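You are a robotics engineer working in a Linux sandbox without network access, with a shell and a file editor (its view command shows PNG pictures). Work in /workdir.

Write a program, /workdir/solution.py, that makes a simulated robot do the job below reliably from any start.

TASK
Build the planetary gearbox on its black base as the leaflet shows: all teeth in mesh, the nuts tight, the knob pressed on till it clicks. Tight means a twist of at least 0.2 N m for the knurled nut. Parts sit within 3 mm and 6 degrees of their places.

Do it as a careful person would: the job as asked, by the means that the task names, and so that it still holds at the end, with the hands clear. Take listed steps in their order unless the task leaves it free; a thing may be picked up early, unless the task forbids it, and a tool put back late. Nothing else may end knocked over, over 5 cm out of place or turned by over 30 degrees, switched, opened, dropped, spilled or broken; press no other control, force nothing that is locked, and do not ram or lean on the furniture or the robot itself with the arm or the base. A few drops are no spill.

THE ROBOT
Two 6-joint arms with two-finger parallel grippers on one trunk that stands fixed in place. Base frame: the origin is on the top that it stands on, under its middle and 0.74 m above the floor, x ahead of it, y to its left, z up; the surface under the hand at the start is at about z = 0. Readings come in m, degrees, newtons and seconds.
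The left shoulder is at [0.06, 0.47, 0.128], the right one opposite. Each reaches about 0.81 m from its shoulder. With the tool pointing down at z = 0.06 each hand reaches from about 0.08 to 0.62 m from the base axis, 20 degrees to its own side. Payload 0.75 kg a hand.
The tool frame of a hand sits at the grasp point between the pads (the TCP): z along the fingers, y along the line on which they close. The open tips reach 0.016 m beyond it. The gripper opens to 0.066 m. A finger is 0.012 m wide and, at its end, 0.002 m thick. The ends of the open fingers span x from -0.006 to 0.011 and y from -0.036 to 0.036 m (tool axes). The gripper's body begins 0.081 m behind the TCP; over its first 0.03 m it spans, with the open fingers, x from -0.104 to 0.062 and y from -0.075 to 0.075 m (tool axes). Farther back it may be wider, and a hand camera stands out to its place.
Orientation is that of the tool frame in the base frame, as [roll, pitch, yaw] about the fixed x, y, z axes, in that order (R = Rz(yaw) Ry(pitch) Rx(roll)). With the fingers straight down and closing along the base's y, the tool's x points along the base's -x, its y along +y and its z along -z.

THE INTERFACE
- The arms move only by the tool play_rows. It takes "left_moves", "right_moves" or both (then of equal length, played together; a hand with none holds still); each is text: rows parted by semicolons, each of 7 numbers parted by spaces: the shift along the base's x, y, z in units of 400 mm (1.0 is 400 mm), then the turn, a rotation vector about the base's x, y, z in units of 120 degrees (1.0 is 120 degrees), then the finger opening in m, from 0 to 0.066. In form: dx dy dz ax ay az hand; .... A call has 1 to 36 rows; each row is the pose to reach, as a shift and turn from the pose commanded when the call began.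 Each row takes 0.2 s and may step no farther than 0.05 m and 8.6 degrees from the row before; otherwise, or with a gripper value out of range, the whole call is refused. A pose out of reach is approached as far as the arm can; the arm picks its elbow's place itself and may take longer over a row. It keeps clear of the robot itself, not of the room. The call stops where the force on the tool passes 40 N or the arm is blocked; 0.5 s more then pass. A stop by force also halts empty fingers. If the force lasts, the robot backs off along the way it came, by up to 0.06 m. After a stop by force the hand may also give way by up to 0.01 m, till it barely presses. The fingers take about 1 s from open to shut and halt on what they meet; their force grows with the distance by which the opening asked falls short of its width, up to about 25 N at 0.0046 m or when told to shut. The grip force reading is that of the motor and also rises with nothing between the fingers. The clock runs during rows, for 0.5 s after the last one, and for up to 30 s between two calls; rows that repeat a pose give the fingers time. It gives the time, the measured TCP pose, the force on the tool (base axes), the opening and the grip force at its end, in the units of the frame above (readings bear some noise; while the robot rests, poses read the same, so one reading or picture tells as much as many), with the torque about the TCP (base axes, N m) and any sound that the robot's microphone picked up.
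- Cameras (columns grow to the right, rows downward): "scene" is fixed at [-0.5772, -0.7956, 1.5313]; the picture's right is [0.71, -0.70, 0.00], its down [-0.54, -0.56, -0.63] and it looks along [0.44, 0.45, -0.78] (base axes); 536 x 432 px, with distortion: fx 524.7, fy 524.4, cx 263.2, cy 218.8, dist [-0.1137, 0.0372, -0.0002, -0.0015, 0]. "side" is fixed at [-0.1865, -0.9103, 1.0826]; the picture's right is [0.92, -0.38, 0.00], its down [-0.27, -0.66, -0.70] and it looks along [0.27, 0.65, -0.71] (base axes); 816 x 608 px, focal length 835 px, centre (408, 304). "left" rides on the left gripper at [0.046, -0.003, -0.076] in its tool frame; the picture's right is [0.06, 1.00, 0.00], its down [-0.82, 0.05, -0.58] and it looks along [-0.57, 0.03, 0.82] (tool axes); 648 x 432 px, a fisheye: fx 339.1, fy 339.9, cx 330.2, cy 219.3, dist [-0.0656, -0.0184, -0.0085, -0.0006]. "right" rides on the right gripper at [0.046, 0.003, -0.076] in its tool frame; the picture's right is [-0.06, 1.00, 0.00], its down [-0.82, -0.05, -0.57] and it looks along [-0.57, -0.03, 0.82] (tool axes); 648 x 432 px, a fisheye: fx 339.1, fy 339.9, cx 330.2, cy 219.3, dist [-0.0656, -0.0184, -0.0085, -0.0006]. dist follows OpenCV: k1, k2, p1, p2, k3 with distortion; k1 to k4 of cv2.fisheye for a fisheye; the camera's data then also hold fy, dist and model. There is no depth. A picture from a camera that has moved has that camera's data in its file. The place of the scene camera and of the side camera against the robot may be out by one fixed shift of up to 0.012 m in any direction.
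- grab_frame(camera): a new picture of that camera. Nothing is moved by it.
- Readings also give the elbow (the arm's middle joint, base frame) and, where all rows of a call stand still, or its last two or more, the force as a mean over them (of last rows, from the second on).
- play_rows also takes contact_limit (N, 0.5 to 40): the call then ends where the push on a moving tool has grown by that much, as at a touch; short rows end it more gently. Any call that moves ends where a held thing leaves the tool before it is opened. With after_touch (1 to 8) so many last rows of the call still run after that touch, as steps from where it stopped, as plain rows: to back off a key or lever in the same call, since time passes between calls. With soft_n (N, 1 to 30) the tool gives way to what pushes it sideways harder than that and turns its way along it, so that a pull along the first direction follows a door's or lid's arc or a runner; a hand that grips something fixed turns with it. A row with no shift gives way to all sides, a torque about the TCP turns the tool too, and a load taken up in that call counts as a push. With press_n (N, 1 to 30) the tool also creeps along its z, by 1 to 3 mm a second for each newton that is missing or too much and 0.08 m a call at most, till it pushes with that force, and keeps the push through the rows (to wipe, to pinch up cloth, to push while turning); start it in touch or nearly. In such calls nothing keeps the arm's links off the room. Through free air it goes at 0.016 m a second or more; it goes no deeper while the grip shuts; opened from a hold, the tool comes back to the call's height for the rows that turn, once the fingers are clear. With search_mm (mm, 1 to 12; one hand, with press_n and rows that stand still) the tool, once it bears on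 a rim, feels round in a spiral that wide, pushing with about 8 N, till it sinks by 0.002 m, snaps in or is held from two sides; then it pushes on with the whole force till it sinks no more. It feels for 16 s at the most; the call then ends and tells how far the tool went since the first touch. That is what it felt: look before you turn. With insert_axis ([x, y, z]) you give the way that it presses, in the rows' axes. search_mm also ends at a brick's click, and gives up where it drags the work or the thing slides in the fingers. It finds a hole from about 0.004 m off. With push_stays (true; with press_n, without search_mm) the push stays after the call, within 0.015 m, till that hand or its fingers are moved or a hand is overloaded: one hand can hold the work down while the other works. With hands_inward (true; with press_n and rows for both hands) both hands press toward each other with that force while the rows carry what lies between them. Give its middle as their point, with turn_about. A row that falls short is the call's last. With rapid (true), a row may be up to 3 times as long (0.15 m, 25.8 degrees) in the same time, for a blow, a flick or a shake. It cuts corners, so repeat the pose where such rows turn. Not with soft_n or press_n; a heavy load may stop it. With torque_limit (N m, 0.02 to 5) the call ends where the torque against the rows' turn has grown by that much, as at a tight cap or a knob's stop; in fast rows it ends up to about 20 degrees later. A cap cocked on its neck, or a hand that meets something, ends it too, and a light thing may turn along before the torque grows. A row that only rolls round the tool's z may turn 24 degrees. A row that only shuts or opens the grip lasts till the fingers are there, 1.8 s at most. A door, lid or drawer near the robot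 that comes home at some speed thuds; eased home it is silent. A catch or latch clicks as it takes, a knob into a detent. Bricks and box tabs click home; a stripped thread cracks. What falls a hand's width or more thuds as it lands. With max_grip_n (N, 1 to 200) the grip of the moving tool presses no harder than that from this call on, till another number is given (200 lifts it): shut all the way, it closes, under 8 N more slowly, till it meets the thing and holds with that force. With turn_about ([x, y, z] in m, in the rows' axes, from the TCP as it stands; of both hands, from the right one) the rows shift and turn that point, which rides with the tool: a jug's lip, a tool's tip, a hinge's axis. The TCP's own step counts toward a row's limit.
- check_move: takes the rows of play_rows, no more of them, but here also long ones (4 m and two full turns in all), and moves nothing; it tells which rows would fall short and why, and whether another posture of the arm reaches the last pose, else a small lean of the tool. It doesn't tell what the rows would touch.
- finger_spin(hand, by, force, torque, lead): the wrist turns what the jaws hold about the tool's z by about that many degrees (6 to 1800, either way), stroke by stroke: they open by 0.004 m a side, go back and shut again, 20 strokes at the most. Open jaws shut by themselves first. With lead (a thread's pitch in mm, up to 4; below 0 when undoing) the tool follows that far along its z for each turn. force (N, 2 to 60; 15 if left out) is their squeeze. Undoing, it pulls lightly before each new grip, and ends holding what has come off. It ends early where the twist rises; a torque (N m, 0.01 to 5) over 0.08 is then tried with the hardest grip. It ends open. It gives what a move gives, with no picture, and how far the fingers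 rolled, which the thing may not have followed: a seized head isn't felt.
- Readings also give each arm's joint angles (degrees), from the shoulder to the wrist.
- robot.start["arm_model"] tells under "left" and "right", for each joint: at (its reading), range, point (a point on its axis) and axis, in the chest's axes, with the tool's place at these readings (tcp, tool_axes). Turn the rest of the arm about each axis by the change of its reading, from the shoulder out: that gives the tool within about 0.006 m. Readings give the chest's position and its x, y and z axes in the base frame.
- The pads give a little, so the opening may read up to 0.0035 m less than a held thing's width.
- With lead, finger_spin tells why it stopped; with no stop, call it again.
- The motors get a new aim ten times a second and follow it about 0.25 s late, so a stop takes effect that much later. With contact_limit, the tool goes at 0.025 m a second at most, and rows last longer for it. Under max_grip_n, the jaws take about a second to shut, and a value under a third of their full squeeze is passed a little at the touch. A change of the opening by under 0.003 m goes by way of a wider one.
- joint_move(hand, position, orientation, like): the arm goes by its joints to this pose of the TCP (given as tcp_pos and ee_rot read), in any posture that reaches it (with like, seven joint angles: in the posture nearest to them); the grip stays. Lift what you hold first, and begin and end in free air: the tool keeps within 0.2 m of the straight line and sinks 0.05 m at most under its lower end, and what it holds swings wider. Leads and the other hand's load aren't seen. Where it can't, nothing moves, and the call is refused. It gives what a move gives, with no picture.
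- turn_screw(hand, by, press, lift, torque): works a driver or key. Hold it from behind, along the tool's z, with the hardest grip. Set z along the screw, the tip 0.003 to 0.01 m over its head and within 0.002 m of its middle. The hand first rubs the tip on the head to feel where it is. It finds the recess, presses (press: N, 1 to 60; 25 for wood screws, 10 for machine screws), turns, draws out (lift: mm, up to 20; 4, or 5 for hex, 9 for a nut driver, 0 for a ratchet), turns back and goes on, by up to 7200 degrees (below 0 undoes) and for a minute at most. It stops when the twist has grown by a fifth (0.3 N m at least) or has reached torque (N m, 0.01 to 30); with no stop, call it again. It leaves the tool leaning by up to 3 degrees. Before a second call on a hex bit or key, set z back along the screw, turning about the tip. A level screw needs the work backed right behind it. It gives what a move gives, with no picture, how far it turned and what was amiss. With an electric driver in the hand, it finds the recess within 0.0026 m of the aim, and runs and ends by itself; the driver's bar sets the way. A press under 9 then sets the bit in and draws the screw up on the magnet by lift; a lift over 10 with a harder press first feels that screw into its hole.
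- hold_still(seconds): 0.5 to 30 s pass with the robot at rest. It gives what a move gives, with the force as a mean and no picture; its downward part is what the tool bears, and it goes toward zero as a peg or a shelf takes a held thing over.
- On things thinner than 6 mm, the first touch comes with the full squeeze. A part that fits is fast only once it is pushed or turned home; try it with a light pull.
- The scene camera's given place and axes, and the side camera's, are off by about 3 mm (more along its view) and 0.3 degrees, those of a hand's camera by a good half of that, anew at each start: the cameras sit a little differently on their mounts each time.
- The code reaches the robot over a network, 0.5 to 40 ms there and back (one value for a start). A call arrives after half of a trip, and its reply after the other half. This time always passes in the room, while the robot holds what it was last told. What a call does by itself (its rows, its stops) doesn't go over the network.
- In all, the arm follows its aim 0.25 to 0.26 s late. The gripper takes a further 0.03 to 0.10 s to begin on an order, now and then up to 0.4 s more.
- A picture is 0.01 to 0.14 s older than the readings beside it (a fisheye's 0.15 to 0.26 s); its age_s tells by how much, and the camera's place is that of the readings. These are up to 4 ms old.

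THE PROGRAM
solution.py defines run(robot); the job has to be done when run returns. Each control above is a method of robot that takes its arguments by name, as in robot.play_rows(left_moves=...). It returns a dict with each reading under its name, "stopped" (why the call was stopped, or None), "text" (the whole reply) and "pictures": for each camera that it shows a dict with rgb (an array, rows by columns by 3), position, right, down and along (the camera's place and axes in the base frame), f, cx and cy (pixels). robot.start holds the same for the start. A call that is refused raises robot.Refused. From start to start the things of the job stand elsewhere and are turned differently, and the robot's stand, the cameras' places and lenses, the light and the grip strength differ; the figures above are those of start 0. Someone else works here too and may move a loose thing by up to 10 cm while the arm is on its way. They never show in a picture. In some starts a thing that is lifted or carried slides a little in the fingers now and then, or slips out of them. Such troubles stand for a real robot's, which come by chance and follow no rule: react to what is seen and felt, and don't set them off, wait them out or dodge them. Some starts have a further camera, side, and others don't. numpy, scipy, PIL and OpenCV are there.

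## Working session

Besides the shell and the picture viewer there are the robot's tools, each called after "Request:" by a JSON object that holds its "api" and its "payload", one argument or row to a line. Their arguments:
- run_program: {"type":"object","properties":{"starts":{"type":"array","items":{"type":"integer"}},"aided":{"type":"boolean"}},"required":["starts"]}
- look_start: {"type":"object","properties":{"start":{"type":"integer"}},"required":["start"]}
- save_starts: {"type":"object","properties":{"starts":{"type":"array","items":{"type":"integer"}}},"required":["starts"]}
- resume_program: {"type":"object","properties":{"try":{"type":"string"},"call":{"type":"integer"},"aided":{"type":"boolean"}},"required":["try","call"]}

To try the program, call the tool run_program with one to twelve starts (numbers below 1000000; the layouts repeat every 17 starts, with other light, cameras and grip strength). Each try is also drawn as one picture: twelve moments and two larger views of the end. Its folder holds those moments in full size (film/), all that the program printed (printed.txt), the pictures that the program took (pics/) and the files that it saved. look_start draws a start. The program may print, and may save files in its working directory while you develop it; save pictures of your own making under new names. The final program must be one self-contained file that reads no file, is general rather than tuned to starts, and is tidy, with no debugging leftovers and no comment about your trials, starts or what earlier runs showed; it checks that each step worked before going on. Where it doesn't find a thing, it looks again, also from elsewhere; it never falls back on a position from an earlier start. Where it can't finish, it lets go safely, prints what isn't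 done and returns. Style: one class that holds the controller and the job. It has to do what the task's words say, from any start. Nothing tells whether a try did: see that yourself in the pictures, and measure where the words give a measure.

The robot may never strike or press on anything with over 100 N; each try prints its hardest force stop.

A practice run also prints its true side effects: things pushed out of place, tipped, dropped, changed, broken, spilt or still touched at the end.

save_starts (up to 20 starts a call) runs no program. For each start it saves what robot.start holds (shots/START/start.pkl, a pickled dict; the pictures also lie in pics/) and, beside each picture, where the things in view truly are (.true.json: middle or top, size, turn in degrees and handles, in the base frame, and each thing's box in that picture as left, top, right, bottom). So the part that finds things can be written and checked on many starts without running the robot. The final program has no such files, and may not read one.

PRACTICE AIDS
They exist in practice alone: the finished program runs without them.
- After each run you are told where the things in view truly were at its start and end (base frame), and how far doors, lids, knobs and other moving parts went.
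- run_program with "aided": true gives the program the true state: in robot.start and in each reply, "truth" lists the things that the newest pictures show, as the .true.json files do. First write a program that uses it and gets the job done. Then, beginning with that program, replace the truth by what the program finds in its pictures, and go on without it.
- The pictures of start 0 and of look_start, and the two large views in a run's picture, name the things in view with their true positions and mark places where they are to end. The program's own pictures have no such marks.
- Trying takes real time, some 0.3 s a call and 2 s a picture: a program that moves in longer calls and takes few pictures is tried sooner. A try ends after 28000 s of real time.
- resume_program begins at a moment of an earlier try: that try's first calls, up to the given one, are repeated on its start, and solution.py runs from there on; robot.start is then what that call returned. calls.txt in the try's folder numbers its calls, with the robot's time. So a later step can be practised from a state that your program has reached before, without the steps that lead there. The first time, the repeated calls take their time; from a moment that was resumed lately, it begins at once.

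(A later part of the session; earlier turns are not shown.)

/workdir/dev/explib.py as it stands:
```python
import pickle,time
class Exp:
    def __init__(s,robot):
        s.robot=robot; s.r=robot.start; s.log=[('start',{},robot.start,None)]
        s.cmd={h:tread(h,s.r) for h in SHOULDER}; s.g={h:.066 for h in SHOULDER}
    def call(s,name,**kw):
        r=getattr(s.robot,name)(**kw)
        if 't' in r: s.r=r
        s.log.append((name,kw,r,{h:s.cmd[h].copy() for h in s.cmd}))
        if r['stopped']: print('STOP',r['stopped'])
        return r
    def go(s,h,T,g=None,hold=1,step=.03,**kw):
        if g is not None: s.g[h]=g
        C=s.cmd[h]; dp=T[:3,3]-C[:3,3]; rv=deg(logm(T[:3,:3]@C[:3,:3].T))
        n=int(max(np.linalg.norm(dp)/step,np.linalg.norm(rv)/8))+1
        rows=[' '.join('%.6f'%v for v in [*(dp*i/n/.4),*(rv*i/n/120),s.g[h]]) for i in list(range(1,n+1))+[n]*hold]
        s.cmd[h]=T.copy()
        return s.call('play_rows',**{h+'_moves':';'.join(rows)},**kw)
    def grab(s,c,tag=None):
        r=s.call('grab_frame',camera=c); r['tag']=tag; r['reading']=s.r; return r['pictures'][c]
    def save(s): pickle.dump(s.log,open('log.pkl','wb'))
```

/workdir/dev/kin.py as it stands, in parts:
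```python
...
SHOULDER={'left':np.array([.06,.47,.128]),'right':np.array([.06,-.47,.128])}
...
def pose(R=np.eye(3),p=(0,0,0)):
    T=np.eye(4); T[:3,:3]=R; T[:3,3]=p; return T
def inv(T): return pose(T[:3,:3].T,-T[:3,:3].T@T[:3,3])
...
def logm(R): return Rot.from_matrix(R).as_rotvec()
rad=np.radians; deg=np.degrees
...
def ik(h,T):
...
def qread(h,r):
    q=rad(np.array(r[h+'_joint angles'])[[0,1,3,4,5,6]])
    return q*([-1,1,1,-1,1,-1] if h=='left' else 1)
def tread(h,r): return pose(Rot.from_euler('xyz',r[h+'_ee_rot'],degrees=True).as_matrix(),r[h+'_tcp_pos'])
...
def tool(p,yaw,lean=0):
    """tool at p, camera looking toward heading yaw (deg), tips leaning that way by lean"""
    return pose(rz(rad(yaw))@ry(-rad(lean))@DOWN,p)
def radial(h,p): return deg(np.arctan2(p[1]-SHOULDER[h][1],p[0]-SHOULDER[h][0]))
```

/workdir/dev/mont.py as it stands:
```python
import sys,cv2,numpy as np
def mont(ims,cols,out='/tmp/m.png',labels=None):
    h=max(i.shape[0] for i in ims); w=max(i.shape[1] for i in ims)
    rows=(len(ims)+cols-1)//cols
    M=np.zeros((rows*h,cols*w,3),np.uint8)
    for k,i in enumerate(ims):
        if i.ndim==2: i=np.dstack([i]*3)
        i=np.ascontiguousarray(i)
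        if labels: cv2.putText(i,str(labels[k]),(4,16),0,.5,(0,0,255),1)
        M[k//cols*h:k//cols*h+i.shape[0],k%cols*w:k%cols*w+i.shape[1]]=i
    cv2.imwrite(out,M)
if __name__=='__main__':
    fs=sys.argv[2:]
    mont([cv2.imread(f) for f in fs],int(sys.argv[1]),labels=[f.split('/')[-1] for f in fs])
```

Request:
{"api": "run_program", "payload": {
  "starts": [12],
  "aided": true
}}

```text
start 12: the program ran to its end; ended at 212 s after 310 calls; force stops 0; side effects: none; picture: runs/003_start12/film.png
truly, at the start (base frame, m): bronze bush middle [0.282, 0.074, 0.008], turned 171.0 degrees; output carrier middle [0.123, 0.158, 0.017], turned -76.0 degrees; middle carrier middle [0.458, -0.144, 0.019], turned -52.0 degrees; planet gear middle [0.177, 0.324, 0.008], turned -89.0 degrees; planet gear middle [0.187, 0.011, 0.008], turned 154.0 degrees; planet gear middle [0.497, -0.016, 0.008], turned 178.0 degrees; planet gear middle [0.145, -0.343, 0.008], turned 178.0 degrees; planet gear middle [0.125, -0.075, 0.008], turned -15.0 degrees; planet gear middle [0.21, -0.414, 0.008], turned -36.0 degrees; ring gear middle [0.375, 0.39, 0.012], turned -141.0 degrees; ring gear middle [0.399, -0.324, 0.012], turned -152.0 degrees; sun gear middle [0.069, -0.186, 0.026], turned 21.0 degrees; gearbox cover middle [0.436, 0.169, 0.009], turned -16.0 degrees; knurled nut middle [0.37, 0.045, 0.008], turned -94.0 degrees; knurled nut middle [0.267, -0.185, 0.008], turned -87.0 degrees; knurled nut middle [0.655, -0.289, 0.008], turned 126.0 degrees
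truly, at the end (base frame, m): bronze bush middle [0.282, 0.074, 0.008], turned 171.0 degrees; output carrier middle [0.123, 0.158, 0.017], turned -76.0 degrees; middle carrier middle [0.458, -0.144, 0.019], turned -52.0 degrees; planet gear middle [0.177, 0.324, 0.008], turned -89.0 degrees; planet gear middle [0.187, 0.011, 0.008], turned 154.0 degrees; planet gear middle [0.497, -0.016, 0.008], turned 178.0 degrees; planet gear middle [0.145, -0.343, 0.008], turned 178.0 degrees; planet gear middle [0.125, -0.075, 0.008], turned -15.0 degrees; planet gear middle [0.21, -0.414, 0.008], turned -36.0 degrees; ring gear middle [0.375, 0.39, 0.012], turned -141.0 degrees; ring gear middle [0.399, -0.324, 0.012], turned -152.0 degrees; sun gear middle [0.069, -0.186, 0.026], turned 21.0 degrees; gearbox cover middle [0.436, 0.169, 0.009], turned -16.0 degrees; knurled nut middle [0.37, 0.045, 0.008], turned -94.0 degrees; knurled nut middle [0.267, -0.185, 0.008], turned -87.0 degrees; knurled nut middle [0.655, -0.289, 0.008], turned 126.0 degrees
```

```bash
cd /workdir; cat > /tmp/c.py <<'E'
import sys; sys.path.insert(0,'dev')
from kin import *
import pickle
np.set_printoptions(suppress=True,linewidth=200,precision=2)
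L=pickle.load(open('runs/003_start12/log.pkl','rb'))
h='right'
q0=ik(h,L[2][3][h]); print(deg(q0))
X=None
for i,(n,kw,r,cmd) in enumerate(L[2:126]):
    if n=='play_rows':
        qc=ik(h,cmd[h])
        if i%2==0 or 1: print(deg(qc-q0)[:3],deg(qread(h,r)-q0),(tread(h,r)[:3,3]-L[2][3][h][:3,3])*1000,r[h+'_force'])
    elif n=='grab_frame' and i<45:
        p=r['pictures'][h]; C=pose(np.array([p['right'],p['down'],p['along']]).T,p['position'])
        Y=inv(tread(h,r['reading']))@C
        if X is None: X=Y; C0=C
        print('    cam',(C[:3,3]-C0[:3,3])*1000,deg(logm(C[:3,:3]@C0[:3,:3].T)),Y[:3,3]*1000,deg(logm(Y[:3,:3]@X[:3,:3].T)))
E
python3 /tmp/c.py
```

```text
[53.84 26.11 71.8   0.   82.09 -1.16]
[0. 0. 0.] [-0.24  1.09 -0.5   1.    1.11 -0.24] [-2.4 -0.9 -6.6] [9.2, 11.8, 1.7]
    cam [0. 0. 0.] [ 0.  0. -0.] [ 47.34   3.44 -76.18] [-0.  0.  0.]
[ 0.15 -0.    0.  ] [-0.24  1.09 -0.5   1.    1.11 -0.24] [-2.5 -1.  -6.7] [9.1, 11.4, 2.1]
[ 0.3 -0.   0. ] [-0.24  1.09 -0.3   1.2   0.91 -0.64] [-3.2 -0.4 -7.6] [9.5, 11.9, 1.3]
[ 0.45 -0.    0.  ] [-0.14  1.09 -0.2   1.3   0.81 -0.64] [-3.5 -0.3 -7.6] [8.4, 11.4, 0.6]
[0.6 0.  0. ] [ 0.06  1.09 -0.1   1.3   0.61 -0.64] [-5.2  1.  -8.3] [9.6, 12.5, 1.8]
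    cam [-2.4  1.3 -1.5] [0.28 0.14 0.63] [ 47.32   3.73 -76.52] [0.03 0.05 0.06]
[ 0.75 -0.    0.  ] [ 0.16  0.99 -0.    1.3   0.61 -0.64] [-5.5  1.1 -8.3] [9.2, 12.6, 2.1]
[ 0.9 -0.   0. ] [ 0.26  0.99 -0.    1.2   0.61 -0.64] [-6.8  2.1 -8.3] [7.1, 9.0, -0.8]
[ 1.05 -0.    0.  ] [ 0.46  0.99 -0.    1.2   0.61 -0.54] [-8.2  2.8 -8. ] [9.0, 12.0, 0.8]
[ 1.2 -0.   0. ] [ 0.56  0.99  0.1   1.2   0.61 -0.64] [-8.9  3.2 -8.2] [9.9, 12.6, 2.7]
    cam [-5.9  3.1 -1.6] [0.29 0.14 1.15] [ 47.51   3.73 -76.32] [0.02 0.04 0.05]
[ 1.05 -0.    0.  ] [ 0.66  0.99  0.1   1.2   0.51 -0.64] [-9.2  3.2 -8.3] [5.2, 5.5, 1.0]
[ 0.9 -0.   0. ] [ 0.66  0.89  0.1   1.2   0.51 -0.64] [-9.2  3.2 -8.1] [2.3, 4.5, -2.6]
[ 0.75 -0.    0.  ] [ 0.56  0.89  0.1   1.2   0.51 -0.64] [-8.7  2.8 -7.9] [3.1, 4.4, -2.9]
[0.6 0.  0. ] [ 0.46  0.89  0.1   1.2   0.61 -0.54] [-8.3  2.6 -7.7] [3.0, 5.1, -1.0]
    cam [-4.8  2.3 -1.3] [0.34 0.09 0.93] [ 47.4    3.04 -76.14] [ 0.03 -0.03  0.06]
[ 0.45 -0.    0.  ] [ 0.26  0.89  0.1   1.2   0.61 -0.54] [-6.5  1.4 -7.5] [3.6, 5.5, -1.7]
[ 0.3 -0.   0. ] [ 0.06  0.89  0.1   1.2   0.61 -0.64] [-5.2  0.6 -7.5] [4.5, 7.3, -1.1]
[ 0.15 -0.    0.  ] [-0.14  0.79  0.1   1.2   0.81 -0.64] [-4.7 -1.1 -7.4] [0.3, 2.7, -3.9]
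[0. 0. 0.] [-0.24  0.79  0.1   1.2   0.81 -0.64] [-3.8 -1.8 -7.1] [0.9, 1.4, -3.8]
    cam [-0.7 -1.5 -0.3] [0.17 0.23 0.32] [ 47.42   3.24 -76.37] [ 0.01 -0.01  0.07]
[-0.15 -0.    0.  ] [-0.34  0.79  0.1   1.2   0.91 -0.64] [-3.  -2.5 -6.8] [2.5, 3.6, -2.6]
[-0.3 -0.   0. ] [-0.64  0.79  0.1   1.2   0.81 -0.64] [-1.3 -3.5 -6.7] [1.4, 3.4, -1.4]
[-0.45  0.    0.  ] [-0.74  0.79  0.1   1.2   0.81 -0.64] [-0.6 -4.1 -6.6] [1.3, 2.9, -0.5]
[-0.6  0.   0. ] [-0.84  0.79  0.1   1.2   0.71 -0.64] [ 0.8 -4.5 -6.5] [6.8, 9.5, 1.2]
    cam [ 3.2 -4.   0. ] [ 0.35  0.03 -0.3 ] [ 47.27   3.46 -76.31] [0.07 0.03 0.09]
[-0.75 -0.    0.  ] [-1.04  0.69  0.1   1.2   0.71 -0.74] [ 1.6 -5.3 -6.4] [2.3, 3.6, -1.9]
[-0.9 -0.   0. ] [-1.14  0.69  0.1   1.2   0.91 -0.64] [ 2.3 -6.3 -6.2] [-2.6, -3.0, -4.8]
[-1.05 -0.    0.  ] [-1.34  0.69  0.1   1.2   0.91 -0.64] [ 3.7 -7.3 -5.9] [-2.2, -2.9, -3.7]
[-1.2 -0.   0. ] [-1.54  0.69 -0.    1.2   0.91 -0.84] [ 5.2 -8.2 -5.7] [-2.3, -3.2, -4.8]
    cam [ 7.3 -7.6  0.8] [ 0.26  0.12 -0.84] [ 47.51   3.28 -76.23] [0.05 0.06 0.03]
[-1.05 -0.    0.  ] [-1.54  0.69 -0.    1.2   0.91 -0.84] [ 5.3 -8.2 -5.5] [-4.1, -4.8, -5.3]
[-0.9 -0.   0. ] [-1.44  0.69 -0.1   1.2   1.01 -0.74] [ 4.4 -7.6 -5.2] [-3.7, -5.9, -4.9]
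[-0.75 -0.    0.  ] [-1.34  0.69 -0.1   1.2   1.01 -0.64] [ 3.7 -6.9 -4.9] [-1.7, -2.9, -4.4]
[-0.6  0.   0. ] [-1.24  0.69 -0.1   1.2   0.91 -0.64] [ 3.2 -5.8 -4.6] [4.3, 4.8, -0.1]
    cam [ 5.2 -5.4  1.6] [ 0.42 -0.04 -0.59] [ 47.45   3.35 -76.09] [-0.02  0.03  0.08]
[-0.45  0.    0.  ] [-1.14  0.69 -0.1   1.2   0.71 -0.64] [ 2.9 -4.7 -4.7] [6.3, 9.7, 1.8]
[-0.3 -0.   0. ] [-0.94  0.69 -0.1   1.2   0.61 -0.64] [ 2.  -4.  -4.6] [8.8, 10.6, 1.8]
[-0.15 -0.    0.  ] [-0.84  0.59 -0.1   1.2   0.61 -0.74] [ 1.2 -3.6 -4.7] [5.3, 6.3, 0.9]
[0. 0. 0.] [-0.64  0.59 -0.    1.2   0.61 -0.74] [-0.3 -2.6 -4.6] [5.0, 6.9, 0.6]
    cam [ 2.  -2.7  1.6] [ 0.62 -0.16  0.06] [ 47.4    3.3  -76.25] [-0.02  0.    0.03]
[0.  0.2 0. ] [-0.54  0.59 -0.    1.2   0.61 -0.74] [-0.9 -2.1 -4.7] [7.7, 8.7, 2.0]
[-0.   0.4  0. ] [-0.44  0.59 -0.    1.2   0.61 -0.64] [-1.8 -1.7 -4.7] [0.8, 1.2, -1.9]
[0.  0.6 0. ] [-0.44  0.59 -0.    1.2   0.61 -0.64] [-1.9 -1.7 -4.8] [5.2, 6.9, 3.4]
[0.  0.8 0. ] [-0.44  0.59  0.2   1.2   0.51 -0.64] [-2.2 -2.2 -5.6] [-1.3, -3.6, -1.5]
[-0.  1.  0.] [-0.44  0.59  0.2   1.2   0.51 -0.64] [-2.2 -2.2 -5.7] [1.6, 1.0, 3.5]
[0.  1.2 0. ] [-0.44  0.59  0.7   1.2   0.11 -0.64] [-2.4 -2.7 -8.4] [1.1, 1.6, 2.1]
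[0.  1.4 0. ] [-0.44  0.59  0.7   1.2   0.11 -0.64] [-2.4 -2.8 -8.5] [1.9, 2.6, 3.7]
[0.  1.6 0. ] [-0.44  0.79  0.6   1.2   0.51 -0.64] [-3.  -3.6 -9.1] [-8.7, -11.8, -3.9]
[0.  1.4 0. ] [-0.44  0.79  0.5   1.2   0.71 -0.64] [-3.  -3.7 -8.6] [-8.0, -10.7, -3.9]
[0.  1.2 0. ] [-0.44  0.79  0.4   1.2   0.51 -0.64] [-2.5 -3.2 -8.6] [-3.6, -4.8, -1.6]
[-0.  1.  0.] [-0.44  0.79  0.4   1.2   0.71 -0.64] [-2.5 -3.3 -8.3] [-6.8, -9.0, -3.6]
[0.  0.8 0. ] [-0.44  0.79  0.3   1.2   0.51 -0.64] [-1.9 -2.6 -8. ] [3.5, 5.4, 1.3]
[0.  0.6 0. ] [-0.44  0.79  0.3   1.2   0.51 -0.64] [-1.9 -2.6 -8. ] [0.3, 1.2, -1.3]
[-0.   0.4  0. ] [-0.44  0.79  0.3   1.2   0.51 -0.64] [-2.  -2.9 -7.9] [2.2, 4.7, 0.4]
[0.  0.2 0. ] [-0.54  0.79  0.3   1.2   0.61 -0.64] [-2.1 -3.1 -7.7] [-4.4, -4.9, -5.6]
[0. 0. 0.] [-0.54  0.79  0.3   1.2   0.61 -0.64] [-2.  -3.1 -7.5] [2.9, 2.9, -0.8]
[ 0.  -0.2  0. ] [-0.54  0.79  0.2   1.2   0.61 -0.64] [-2.3 -3.  -7.3] [1.0, -0.2, -3.0]
[ 0.  -0.4  0. ] [-0.54  0.69  0.1   1.2   0.71 -0.64] [-1.8 -2.5 -6.2] [6.3, 7.2, -1.3]
[ 0.  -0.6  0. ] [-0.54  0.69  0.1   1.2   0.51 -0.64] [-1.4 -2.  -6.1] [2.4, 3.4, -3.5]
[ 0.  -0.8 -0. ] [-0.54  0.69 -0.    1.2   0.71 -0.64] [-1.7 -2.5 -5.8] [1.5, 2.9, -4.8]
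[ 0. -1.  0.] [-0.54  0.69 -0.    1.2   0.71 -0.64] [-1.8 -2.4 -5.5] [1.0, 1.4, -5.5]
[ 0.  -1.2  0. ] [-0.54  0.09 -0.    1.2   0.61 -0.64] [-1.4 -2.   0. ] [9.8, 11.7, 0.8]
[ 0.  -1.4  0. ] [-0.54 -0.01 -0.    1.2   0.61 -0.64] [-1.4 -2.1  0.5] [7.0, 9.8, 0.4]
[ 0.  -1.6  0. ] [-0.54 -0.11 -0.    1.2   0.61 -0.64] [-1.3 -2.1  0.6] [4.0, 6.0, -2.5]
[ 0.  -1.4  0. ] [-0.54 -0.11 -0.    1.2   0.61 -0.64] [-1.4 -2.2  1. ] [5.9, 8.1, -0.9]
[ 0.  -1.2  0. ] [-0.44 -0.11 -0.    1.2   0.61 -0.64] [-1.3 -2.   1.1] [10.1, 12.9, 2.9]
[ 0. -1.  0.] [-0.44 -0.11  0.1   1.2   0.81 -0.64] [-1.9 -3.   0.9] [-0.2, -1.0, -4.2]
[ 0.  -0.8 -0. ] [-0.44 -0.21  0.1   1.2   0.61 -0.64] [-1.6 -2.3  1. ] [7.7, 10.6, 2.9]
[ 0.  -0.6  0. ] [-0.44 -0.21  0.1   1.2   0.61 -0.64] [-1.6 -2.4  1. ] [6.1, 8.3, 2.2]
[ 0.  -0.4  0. ] [-0.44 -0.21  0.2   1.2   0.61 -0.64] [-1.7 -2.4  1. ] [-0.1, 1.0, -1.6]
[ 0.  -0.2  0. ] [-0.44 -0.21  0.2   1.2   0.61 -0.64] [-1.7 -2.5  1. ] [-1.7, 0.2, -0.3]
[0. 0. 0.] [-0.44 -0.21  0.3   1.2   0.31 -0.64] [-1.8 -2.4 -0.2] [5.6, 6.8, 3.4]
[0.  0.  0.3] [-0.44 -0.21  0.4   1.2   0.41 -0.64] [-2.  -2.7 -0.4] [-1.7, -2.2, -0.1]
[0.  0.  0.6] [-0.44 -0.21  0.5   1.2   0.71 -0.64] [-2.7 -3.9 -0.7] [-1.8, -1.4, -1.4]
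[ 0.  -0.   0.9] [-0.44 -0.21  0.9   1.2   0.61 -0.64] [-3.8 -5.4 -3. ] [4.6, 7.1, 3.7]
[-0.   0.   1.2] [-0.54 -0.21  1.    1.2   0.61 -0.64] [-3.9 -5.6 -3.4] [2.9, 5.9, 2.4]
[-0.   0.   1.5] [-0.54 -0.21  1.5   1.2   0.61 -0.64] [-5.2 -7.5 -6.2] [4.2, 7.7, 2.6]
[ 0.  -0.   1.8] [-0.54 -0.21  1.9   1.2   0.61 -0.64] [-6.  -8.7 -8. ] [5.4, 7.5, 3.0]
[0.  0.  2.1] [-0.54 -0.21  2.2   1.2   0.61 -0.64] [-6.9 -9.6 -9.3] [4.6, 6.6, 2.7]
[ 0.  -0.   2.4] [-0.54 -0.21  2.5   1.2   0.61 -0.64] [ -7.5 -10.7 -10.8] [4.4, 6.9, 2.8]
[0.  0.  2.1] [-0.54 -0.21  2.6   1.1   0.61 -0.64] [ -7.7 -11.  -11.2] [-1.1, -1.7, -2.0]
[ 0.  -0.   1.8] [-0.54 -0.21  2.5   1.1   0.71 -0.64] [ -7.7 -11.1 -10.9] [-1.6, -3.6, -1.5]
[-0.   0.   1.5] [-0.54 -0.21  2.2   1.1   0.61 -0.64] [-7.  -9.7 -9.3] [-6.2, -7.8, -3.7]
[-0.   0.   1.2] [-0.54 -0.21  1.7   1.1   0.71 -0.64] [-5.6 -8.4 -6.7] [-6.4, -8.2, -4.4]
[ 0.  -0.   0.9] [-0.54 -0.21  1.3   1.1   0.81 -0.64] [-4.7 -7.2 -4.8] [-6.1, -7.8, -3.4]
[0.  0.  0.6] [-0.54 -0.21  1.    1.1   0.81 -0.64] [-4.2 -6.1 -3.5] [-6.0, -7.8, -3.4]
[0.  0.  0.3] [-0.54 -0.21  1.    1.1   0.81 -0.64] [-4.  -5.8 -3. ] [-3.6, -4.9, -3.1]
[0. 0. 0.] [-0.54 -0.21  0.5   1.1   0.81 -0.64] [-2.7 -4.4 -0.6] [-3.5, -3.6, -1.7]
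[-0.   0.  -0.3] [-0.54 -0.21  0.2   1.1   0.81 -0.64] [-2.1 -3.3  0.7] [-4.9, -7.1, -2.9]
[-0.   0.  -0.6] [-0.54 -0.21 -0.1   1.1   0.81 -0.64] [-1.3 -2.3  2.2] [-5.4, -8.2, -3.3]
[ 0.  -0.  -0.9] [-0.54 -0.21 -0.3   1.1   0.81 -0.64] [-1.  -1.6  3.5] [-6.4, -8.3, -2.1]
[ 0.  -0.  -1.2] [-0.54 -0.21 -0.6   1.1   0.81 -0.64] [ 0.2 -0.5  5.3] [-6.2, -7.4, -3.8]
[ 0.   0.  -1.5] [-0.54 -0.21 -1.    1.1   0.61 -0.64] [1.3 0.9 6.8] [-5.9, -8.6, -4.6]
[ 0.   0.  -1.8] [-0.54 -0.21 -1.3   1.1   0.71 -0.64] [1.8 1.9 8.2] [-3.3, -3.4, -0.9]
[ 0.   0.  -2.1] [-0.54 -0.21 -1.3   1.1   0.71 -0.64] [1.9 2.  8.4] [-4.4, -6.6, -3.0]
[ 0.   0.  -2.4] [-0.54 -0.21 -1.7   1.1   0.51 -0.64] [ 3.1  3.7 10.9] [-1.3, -1.5, -0.8]
[ 0.   0.  -2.1] [-0.54 -0.21 -1.7   1.1   0.51 -0.64] [ 3.2  3.8 11. ] [-1.2, -2.5, -1.3]
[ 0.   0.  -1.8] [-0.54 -0.21 -1.7   1.1   0.71 -0.64] [ 2.8  3.2 11. ] [-4.4, -6.1, -3.0]
[ 0.   0.  -1.5] [-0.54 -0.21 -1.5   1.1   0.61 -0.64] [2.5 2.9 9.4] [4.0, 6.4, 3.8]
[ 0.  -0.  -1.2] [-0.54 -0.21 -1.3   1.1   0.61 -0.64] [2.1 2.1 8.5] [4.3, 5.9, 5.2]
[ 0.  -0.  -0.9] [-0.54 -0.21 -1.1   1.1   0.51 -0.64] [1.6 1.6 7.4] [3.2, 5.0, 4.3]
[-0.   0.  -0.6] [-0.54 -0.21 -0.7   1.1   0.61 -0.64] [ 0.5 -0.1  5.2] [-2.1, -2.3, -0.7]
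[-0.   0.  -0.3] [-0.54 -0.21 -0.2   1.1   0.61 -0.64] [-0.5 -1.2  3.1] [5.8, 5.2, 2.9]
[0. 0. 0.] [-0.54 -0.21 -0.2   1.1   0.61 -0.64] [-0.6 -1.4  2.7] [4.4, 4.6, 2.9]
[0. 0. 0.] [-0.54 -0.21 -0.1   1.4   0.61 -0.64] [-1.8 -1.1  2.1] [3.2, 5.1, 3.0]
[0. 0. 0.] [-0.54 -0.21 -0.    1.8   0.61 -0.64] [-2.9 -0.7  2.1] [-0.1, 0.2, 0.9]
```

```bash
cd /workdir; cat > /tmp/c.py <<'E'
import sys; sys.path.insert(0,'dev')
from kin import *
from mont import mont
import pickle
L=pickle.load(open('runs/003_start12/log.pkl','rb'))
G=[r for n,kw,r,c in L if n=='grab_frame']
print(len(G))
idx=[0,50,52,55,57,58,60,61,64,65,67,73]
mont([list(G[i]['pictures'].values())[0]['rgb'][:,:,::-1] for i in idx],3,labels=idx)
E
python3 /tmp/c.py
```

```text
81
```

View /tmp/m.png

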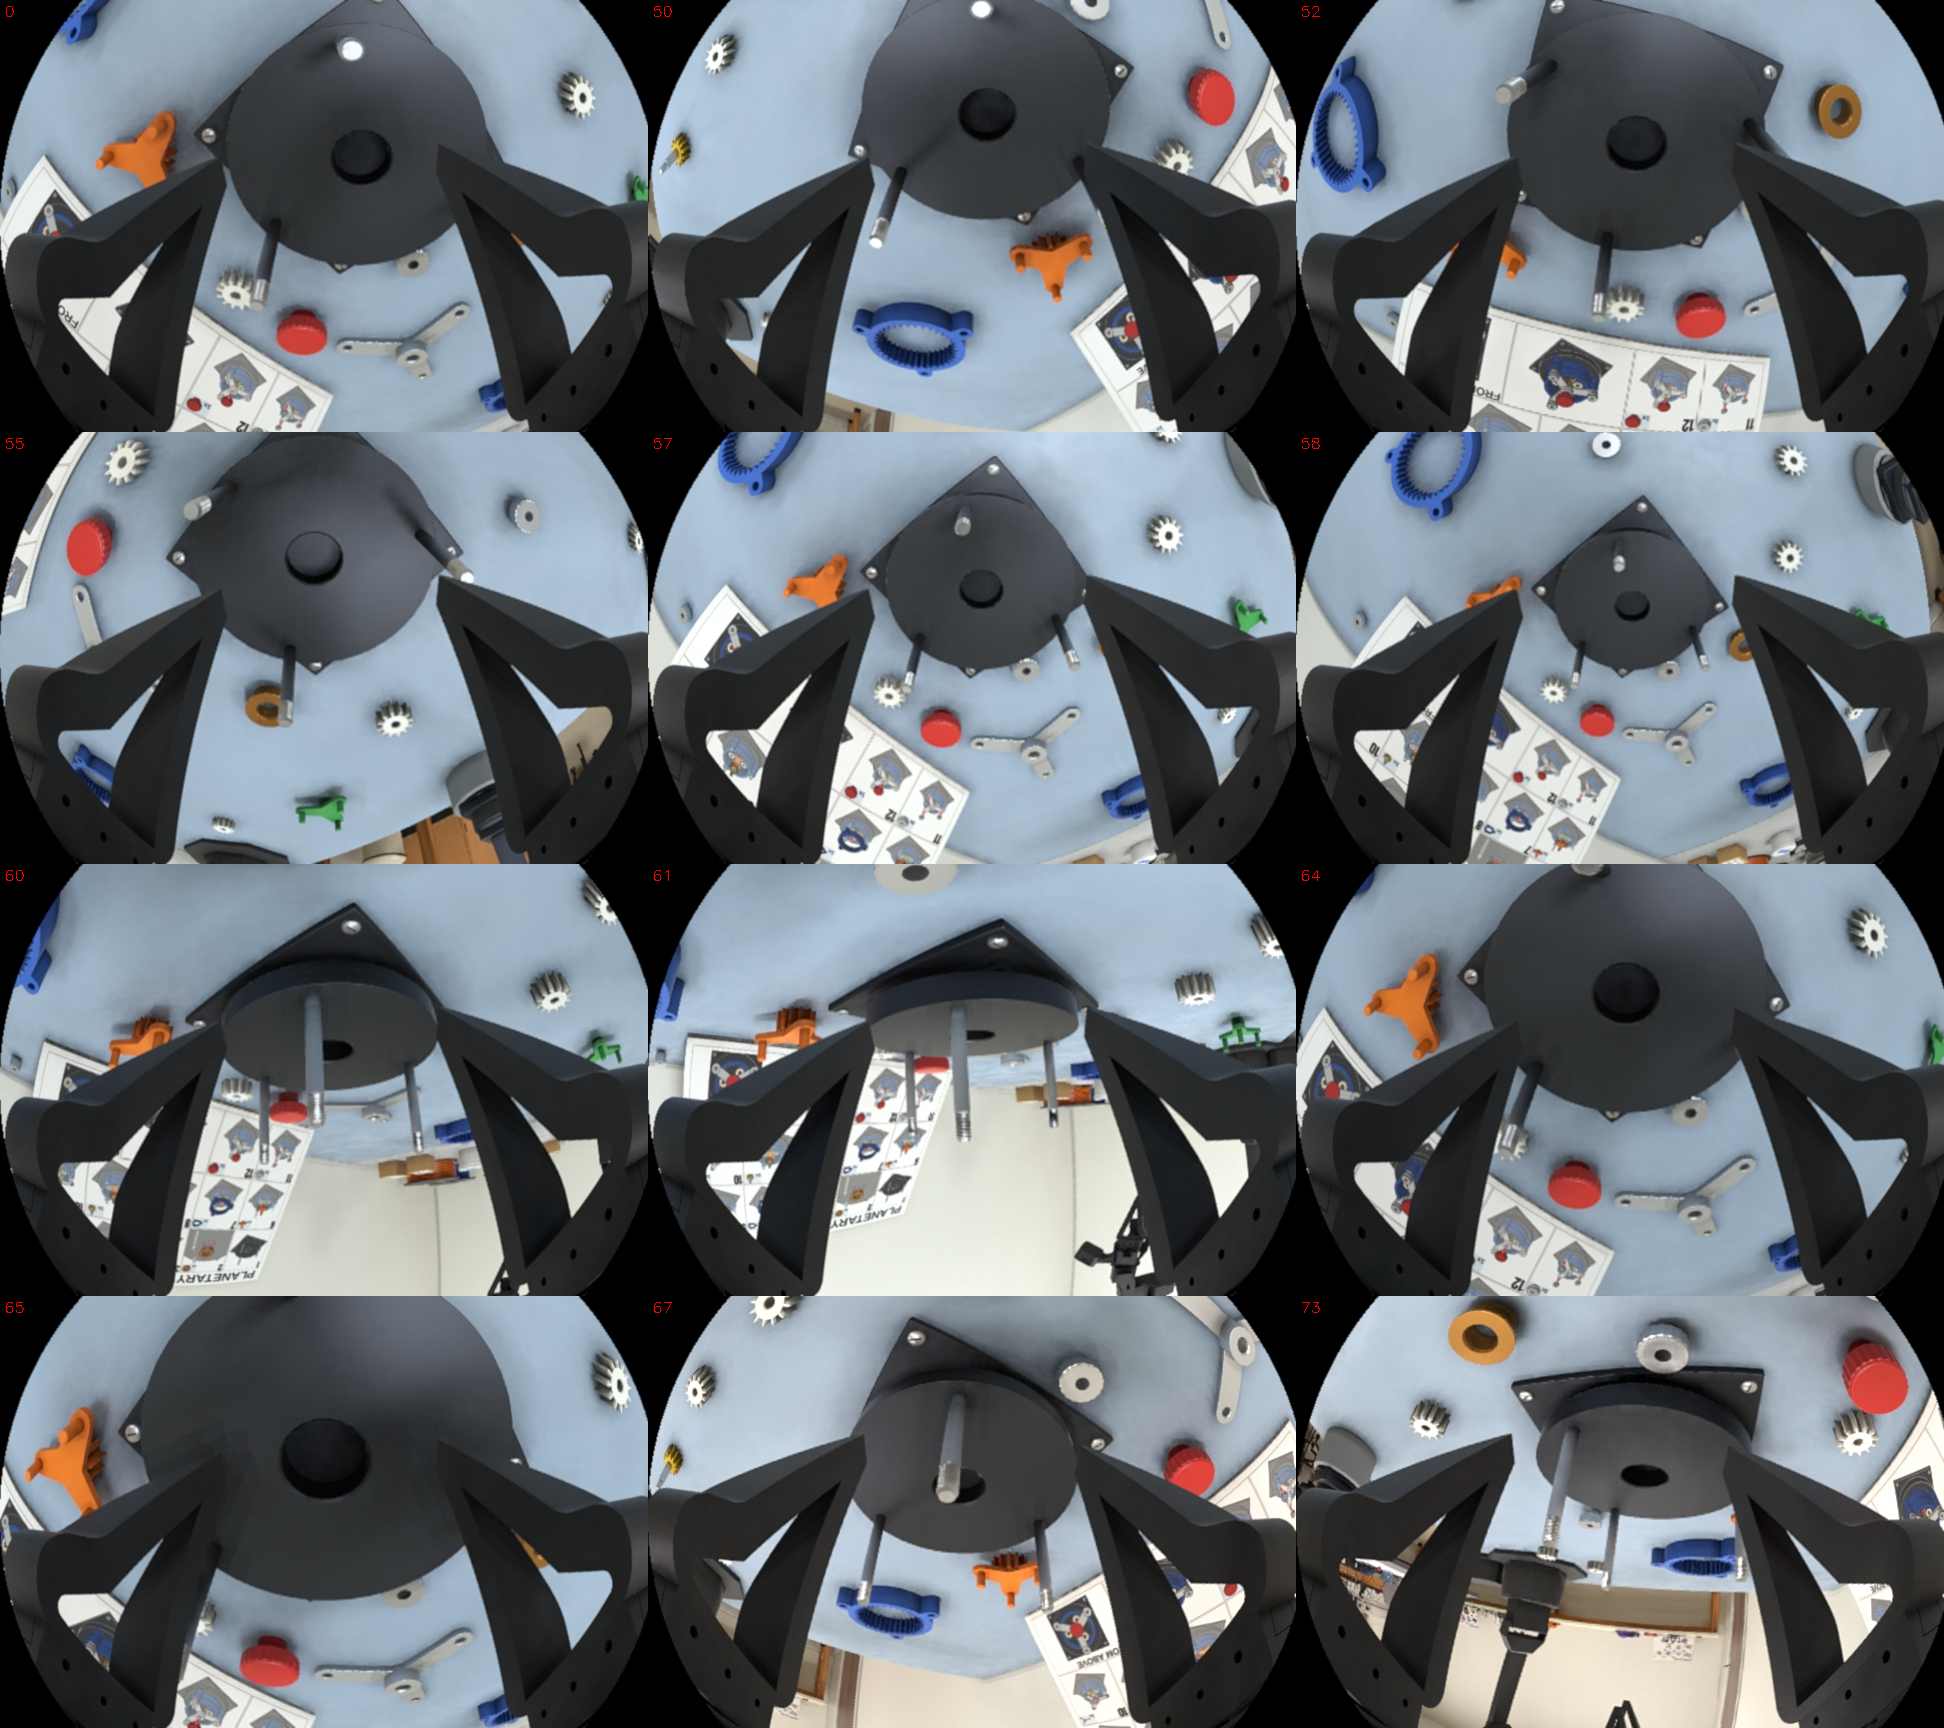

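```bash
cd /workdir; cat > dev/e3.py <<'E'
def run(robot):
    e=Exp(robot)
    try:
        e.go('left',tool([.3,.35,.25],0))
        jobs={'right':[('sun',.069,-.186,.051),('planet',.125,-.075,.016),('nut',.267,-.185,.016),('mid',.458,-.144,.038),('ring',.399,-.324,.024)],
              'left':[('ring',.375,.39,.024),('cover',.436,.169,.018),('knob',.475,.05,.03),('bush',.282,.074,.016),('out',.123,.158,.035)]}
        for h in jobs:
            sg=1 if h=='left' else -1
            e.go(h,tool([.25,.3*sg,.2],-40*sg))
            e.go(h,tool([.25,.28*sg,.05],-40*sg))
            for g in (0,.01,.02,.034,.05,.066):
                e.go(h,e.cmd[h],g,hold=2); e.grab(h,('grip',g))
            e.go(h,tool([.25,.3*sg,.13],-40*sg))
            for name,x,y,z in jobs[h]:
                P=np.array([x,y,0]); y0=radial(h,P); r=np.linalg.norm((P-SHOULDER[h])[:2])
                views=[(0,45,.035,max(.045,z)),(0,25,.01,z+.025),(0,0,0,z+.025),(0,0,.02,z+.07),(60,0,0,z+.03),(-60,0,0,z+.03),(0,-25,0,z+.035)]
                if name in('bush','planet'): views=views[:4]
                if name=='knob': views=[(0,50,.04,.05),(0,35,.02,.055),(0,20,.01,.06),(0,14,.02,.06)]
                if name in('ring','cover'): views=[(0,45,.085,.06)]+views[1:]+[(0,-25,0,z+.07)]
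                first=True
                for dy,lean,back,zz in views:
                    d=np.array([np.cos(rad(y0+dy)),np.sin(rad(y0+dy)),0])
                    T=tool(P+[0,0,zz]-back*d,y0+dy,lean)
                    q=ik(h,T)
                    if q is None or deg(q[2])>175 or deg(q[4])>124 or deg(q[1])<-100: print('skip',name,dy,lean); continue
                    if first: e.go(h,pose(T[:3,:3],[*T[:2,3],.15])); first=False
                    e.go(h,T,hold=2); e.grab(h,(name,dy,lean))
                e.go(h,pose(e.cmd[h][:3,:3],[*(e.cmd[h][:2,3]*.9+.1*SHOULDER[h][:2]),.15]))
            e.go(h,tool([.3,.35*sg,.25],0))
    finally: e.save()
E
cat dev/kin.py dev/explib.py dev/e3.py > solution.py
```

```text
(no output)
```

Request:
{"api": "run_program", "payload": {
  "starts": [12],
  "aided": true
}}

```text
start 12: the program ran to its end; ended at 201 s after 179 calls; force stops 0; side effects: none; picture: runs/004_start12/film.png
truly, at the start (base frame, m): bronze bush middle [0.282, 0.074, 0.008], turned 171.0 degrees; output carrier middle [0.123, 0.158, 0.017], turned -76.0 degrees; middle carrier middle [0.458, -0.144, 0.019], turned -52.0 degrees; planet gear middle [0.177, 0.324, 0.008], turned -89.0 degrees; planet gear middle [0.187, 0.011, 0.008], turned 154.0 degrees; planet gear middle [0.497, -0.016, 0.008], turned 178.0 degrees; planet gear middle [0.145, -0.343, 0.008], turned 178.0 degrees; planet gear middle [0.125, -0.075, 0.008], turned -15.0 degrees; planet gear middle [0.21, -0.414, 0.008], turned -36.0 degrees; ring gear middle [0.375, 0.39, 0.012], turned -141.0 degrees; ring gear middle [0.399, -0.324, 0.012], turned -152.0 degrees; sun gear middle [0.069, -0.186, 0.026], turned 21.0 degrees; gearbox cover middle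 [0.436, 0.169, 0.009], turned -16.0 degrees; knurled nut middle [0.37, 0.045, 0.008], turned -94.0 degrees; knurled nut middle [0.267, -0.185, 0.008], turned -87.0 degrees; knurled nut middle [0.655, -0.289, 0.008], turned 126.0 degrees
truly, at the end (base frame, m): bronze bush middle [0.282, 0.074, 0.008], turned 171.0 degrees; output carrier middle [0.123, 0.158, 0.017], turned -76.0 degrees; middle carrier middle [0.458, -0.144, 0.019], turned -52.0 degrees; planet gear middle [0.177, 0.324, 0.008], turned -89.0 degrees; planet gear middle [0.187, 0.011, 0.008], turned 154.0 degrees; planet gear middle [0.497, -0.016, 0.008], turned 178.0 degrees; planet gear middle [0.145, -0.343, 0.008], turned 178.0 degrees; planet gear middle [0.125, -0.075, 0.008], turned -15.0 degrees; planet gear middle [0.21, -0.414, 0.008], turned -36.0 degrees; ring gear middle [0.375, 0.39, 0.012], turned -141.0 degrees; ring gear middle [0.399, -0.324, 0.012], turned -152.0 degrees; sun gear middle [-0.004, -0.124, 0.026], turned 26.0 degrees; gearbox cover middle [0.436, 0.169, 0.009], turned -16.0 degrees; knurled nut middle [0.37, 0.045, 0.008], turned -94.0 degrees; knurled nut middle [0.267, -0.185, 0.008], turned -87.0 degrees; knurled nut middle [0.655, -0.289, 0.008], turned 126.0 degrees
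skip mid 0 -25
```

```bash
cd /workdir; cat > /tmp/c.py <<'E'
import sys; sys.path.insert(0,'dev')
from kin import *
from mont import mont
import pickle
L=pickle.load(open('runs/004_start12/log.pkl','rb'))
G=[r for n,kw,r,c in L if n=='grab_frame']
print([(i,g['tag']) for i,g in enumerate(G)])
idx=[i for i,g in enumerate(G) if g['tag'][0] not in('grip','sun') and g['tag'][1]==0 and (g['tag'][2] in(45,50,-25) or (g['tag'][2] in (0,20) and G[i-1]['tag'][2]!=0))]
mont([list(G[i]['pictures'].values())[0]['rgb'][30:310,170:490,::-1][::-1,::-1] for i in idx],6,labels=idx)
E
python3 /tmp/c.py
```

```text
[(0, ('grip', 0)), (1, ('grip', 0.01)), (2, ('grip', 0.02)), (3, ('grip', 0.034)), (4, ('grip', 0.05)), (5, ('grip', 0.066)), (6, ('sun', 0, 45)), (7, ('sun', 0, 25)), (8, ('sun', 0, 0)), (9, ('sun', 0, 0)), (10, ('sun', 60, 0)), (11, ('sun', -60, 0)), (12, ('sun', 0, -25)), (13, ('planet', 0, 45)), (14, ('planet', 0, 25)), (15, ('planet', 0, 0)), (16, ('planet', 0, 0)), (17, ('nut', 0, 45)), (18, ('nut', 0, 25)), (19, ('nut', 0, 0)), (20, ('nut', 0, 0)), (21, ('nut', 60, 0)), (22, ('nut', -60, 0)), (23, ('nut', 0, -25)), (24, ('mid', 0, 45)), (25, ('mid', 0, 25)), (26, ('mid', 0, 0)), (27, ('mid', 0, 0)), (28, ('mid', 60, 0)), (29, ('mid', -60, 0)), (30, ('ring', 0, 45)), (31, ('ring', 0, 25)), (32, ('ring', 0, 0)), (33, ('ring', 0, 0)), (34, ('ring', 60, 0)), (35, ('ring', -60, 0)), (36, ('ring', 0, -25)), (37, ('ring', 0, -25)), (38, ('grip', 0)), (39, ('grip', 0.01)), (40, ('grip', 0.02)), (41, ('grip', 0.034)), (42, ('grip', 0.05)), (43, ('grip', 0.066)), (44, ('ring', 0, 45)), (45, ('ring', 0, 25)), (46, ('ring', 0, 0)), (47, ('ring', 0, 0)), (48, ('ring', 60, 0)), (49, ('ring', -60, 0)), (50, ('ring', 0, -25)), (51, ('ring', 0, -25)), (52, ('cover', 0, 45)), (53, ('cover',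 0, 25)), (54, ('cover', 0, 0)), (55, ('cover', 0, 0)), (56, ('cover', 60, 0)), (57, ('cover', -60, 0)), (58, ('cover', 0, -25)), (59, ('cover', 0, -25)), (60, ('knob', 0, 50)), (61, ('knob', 0, 35)), (62, ('knob', 0, 20)), (63, ('knob', 0, 14)), (64, ('bush', 0, 45)), (65, ('bush', 0, 25)), (66, ('bush', 0, 0)), (67, ('bush', 0, 0)), (68, ('out', 0, 45)), (69, ('out', 0, 25)), (70, ('out', 0, 0)), (71, ('out', 0, 0)), (72, ('out', 60, 0)), (73, ('out', -60, 0)), (74, ('out', 0, -25))]
```

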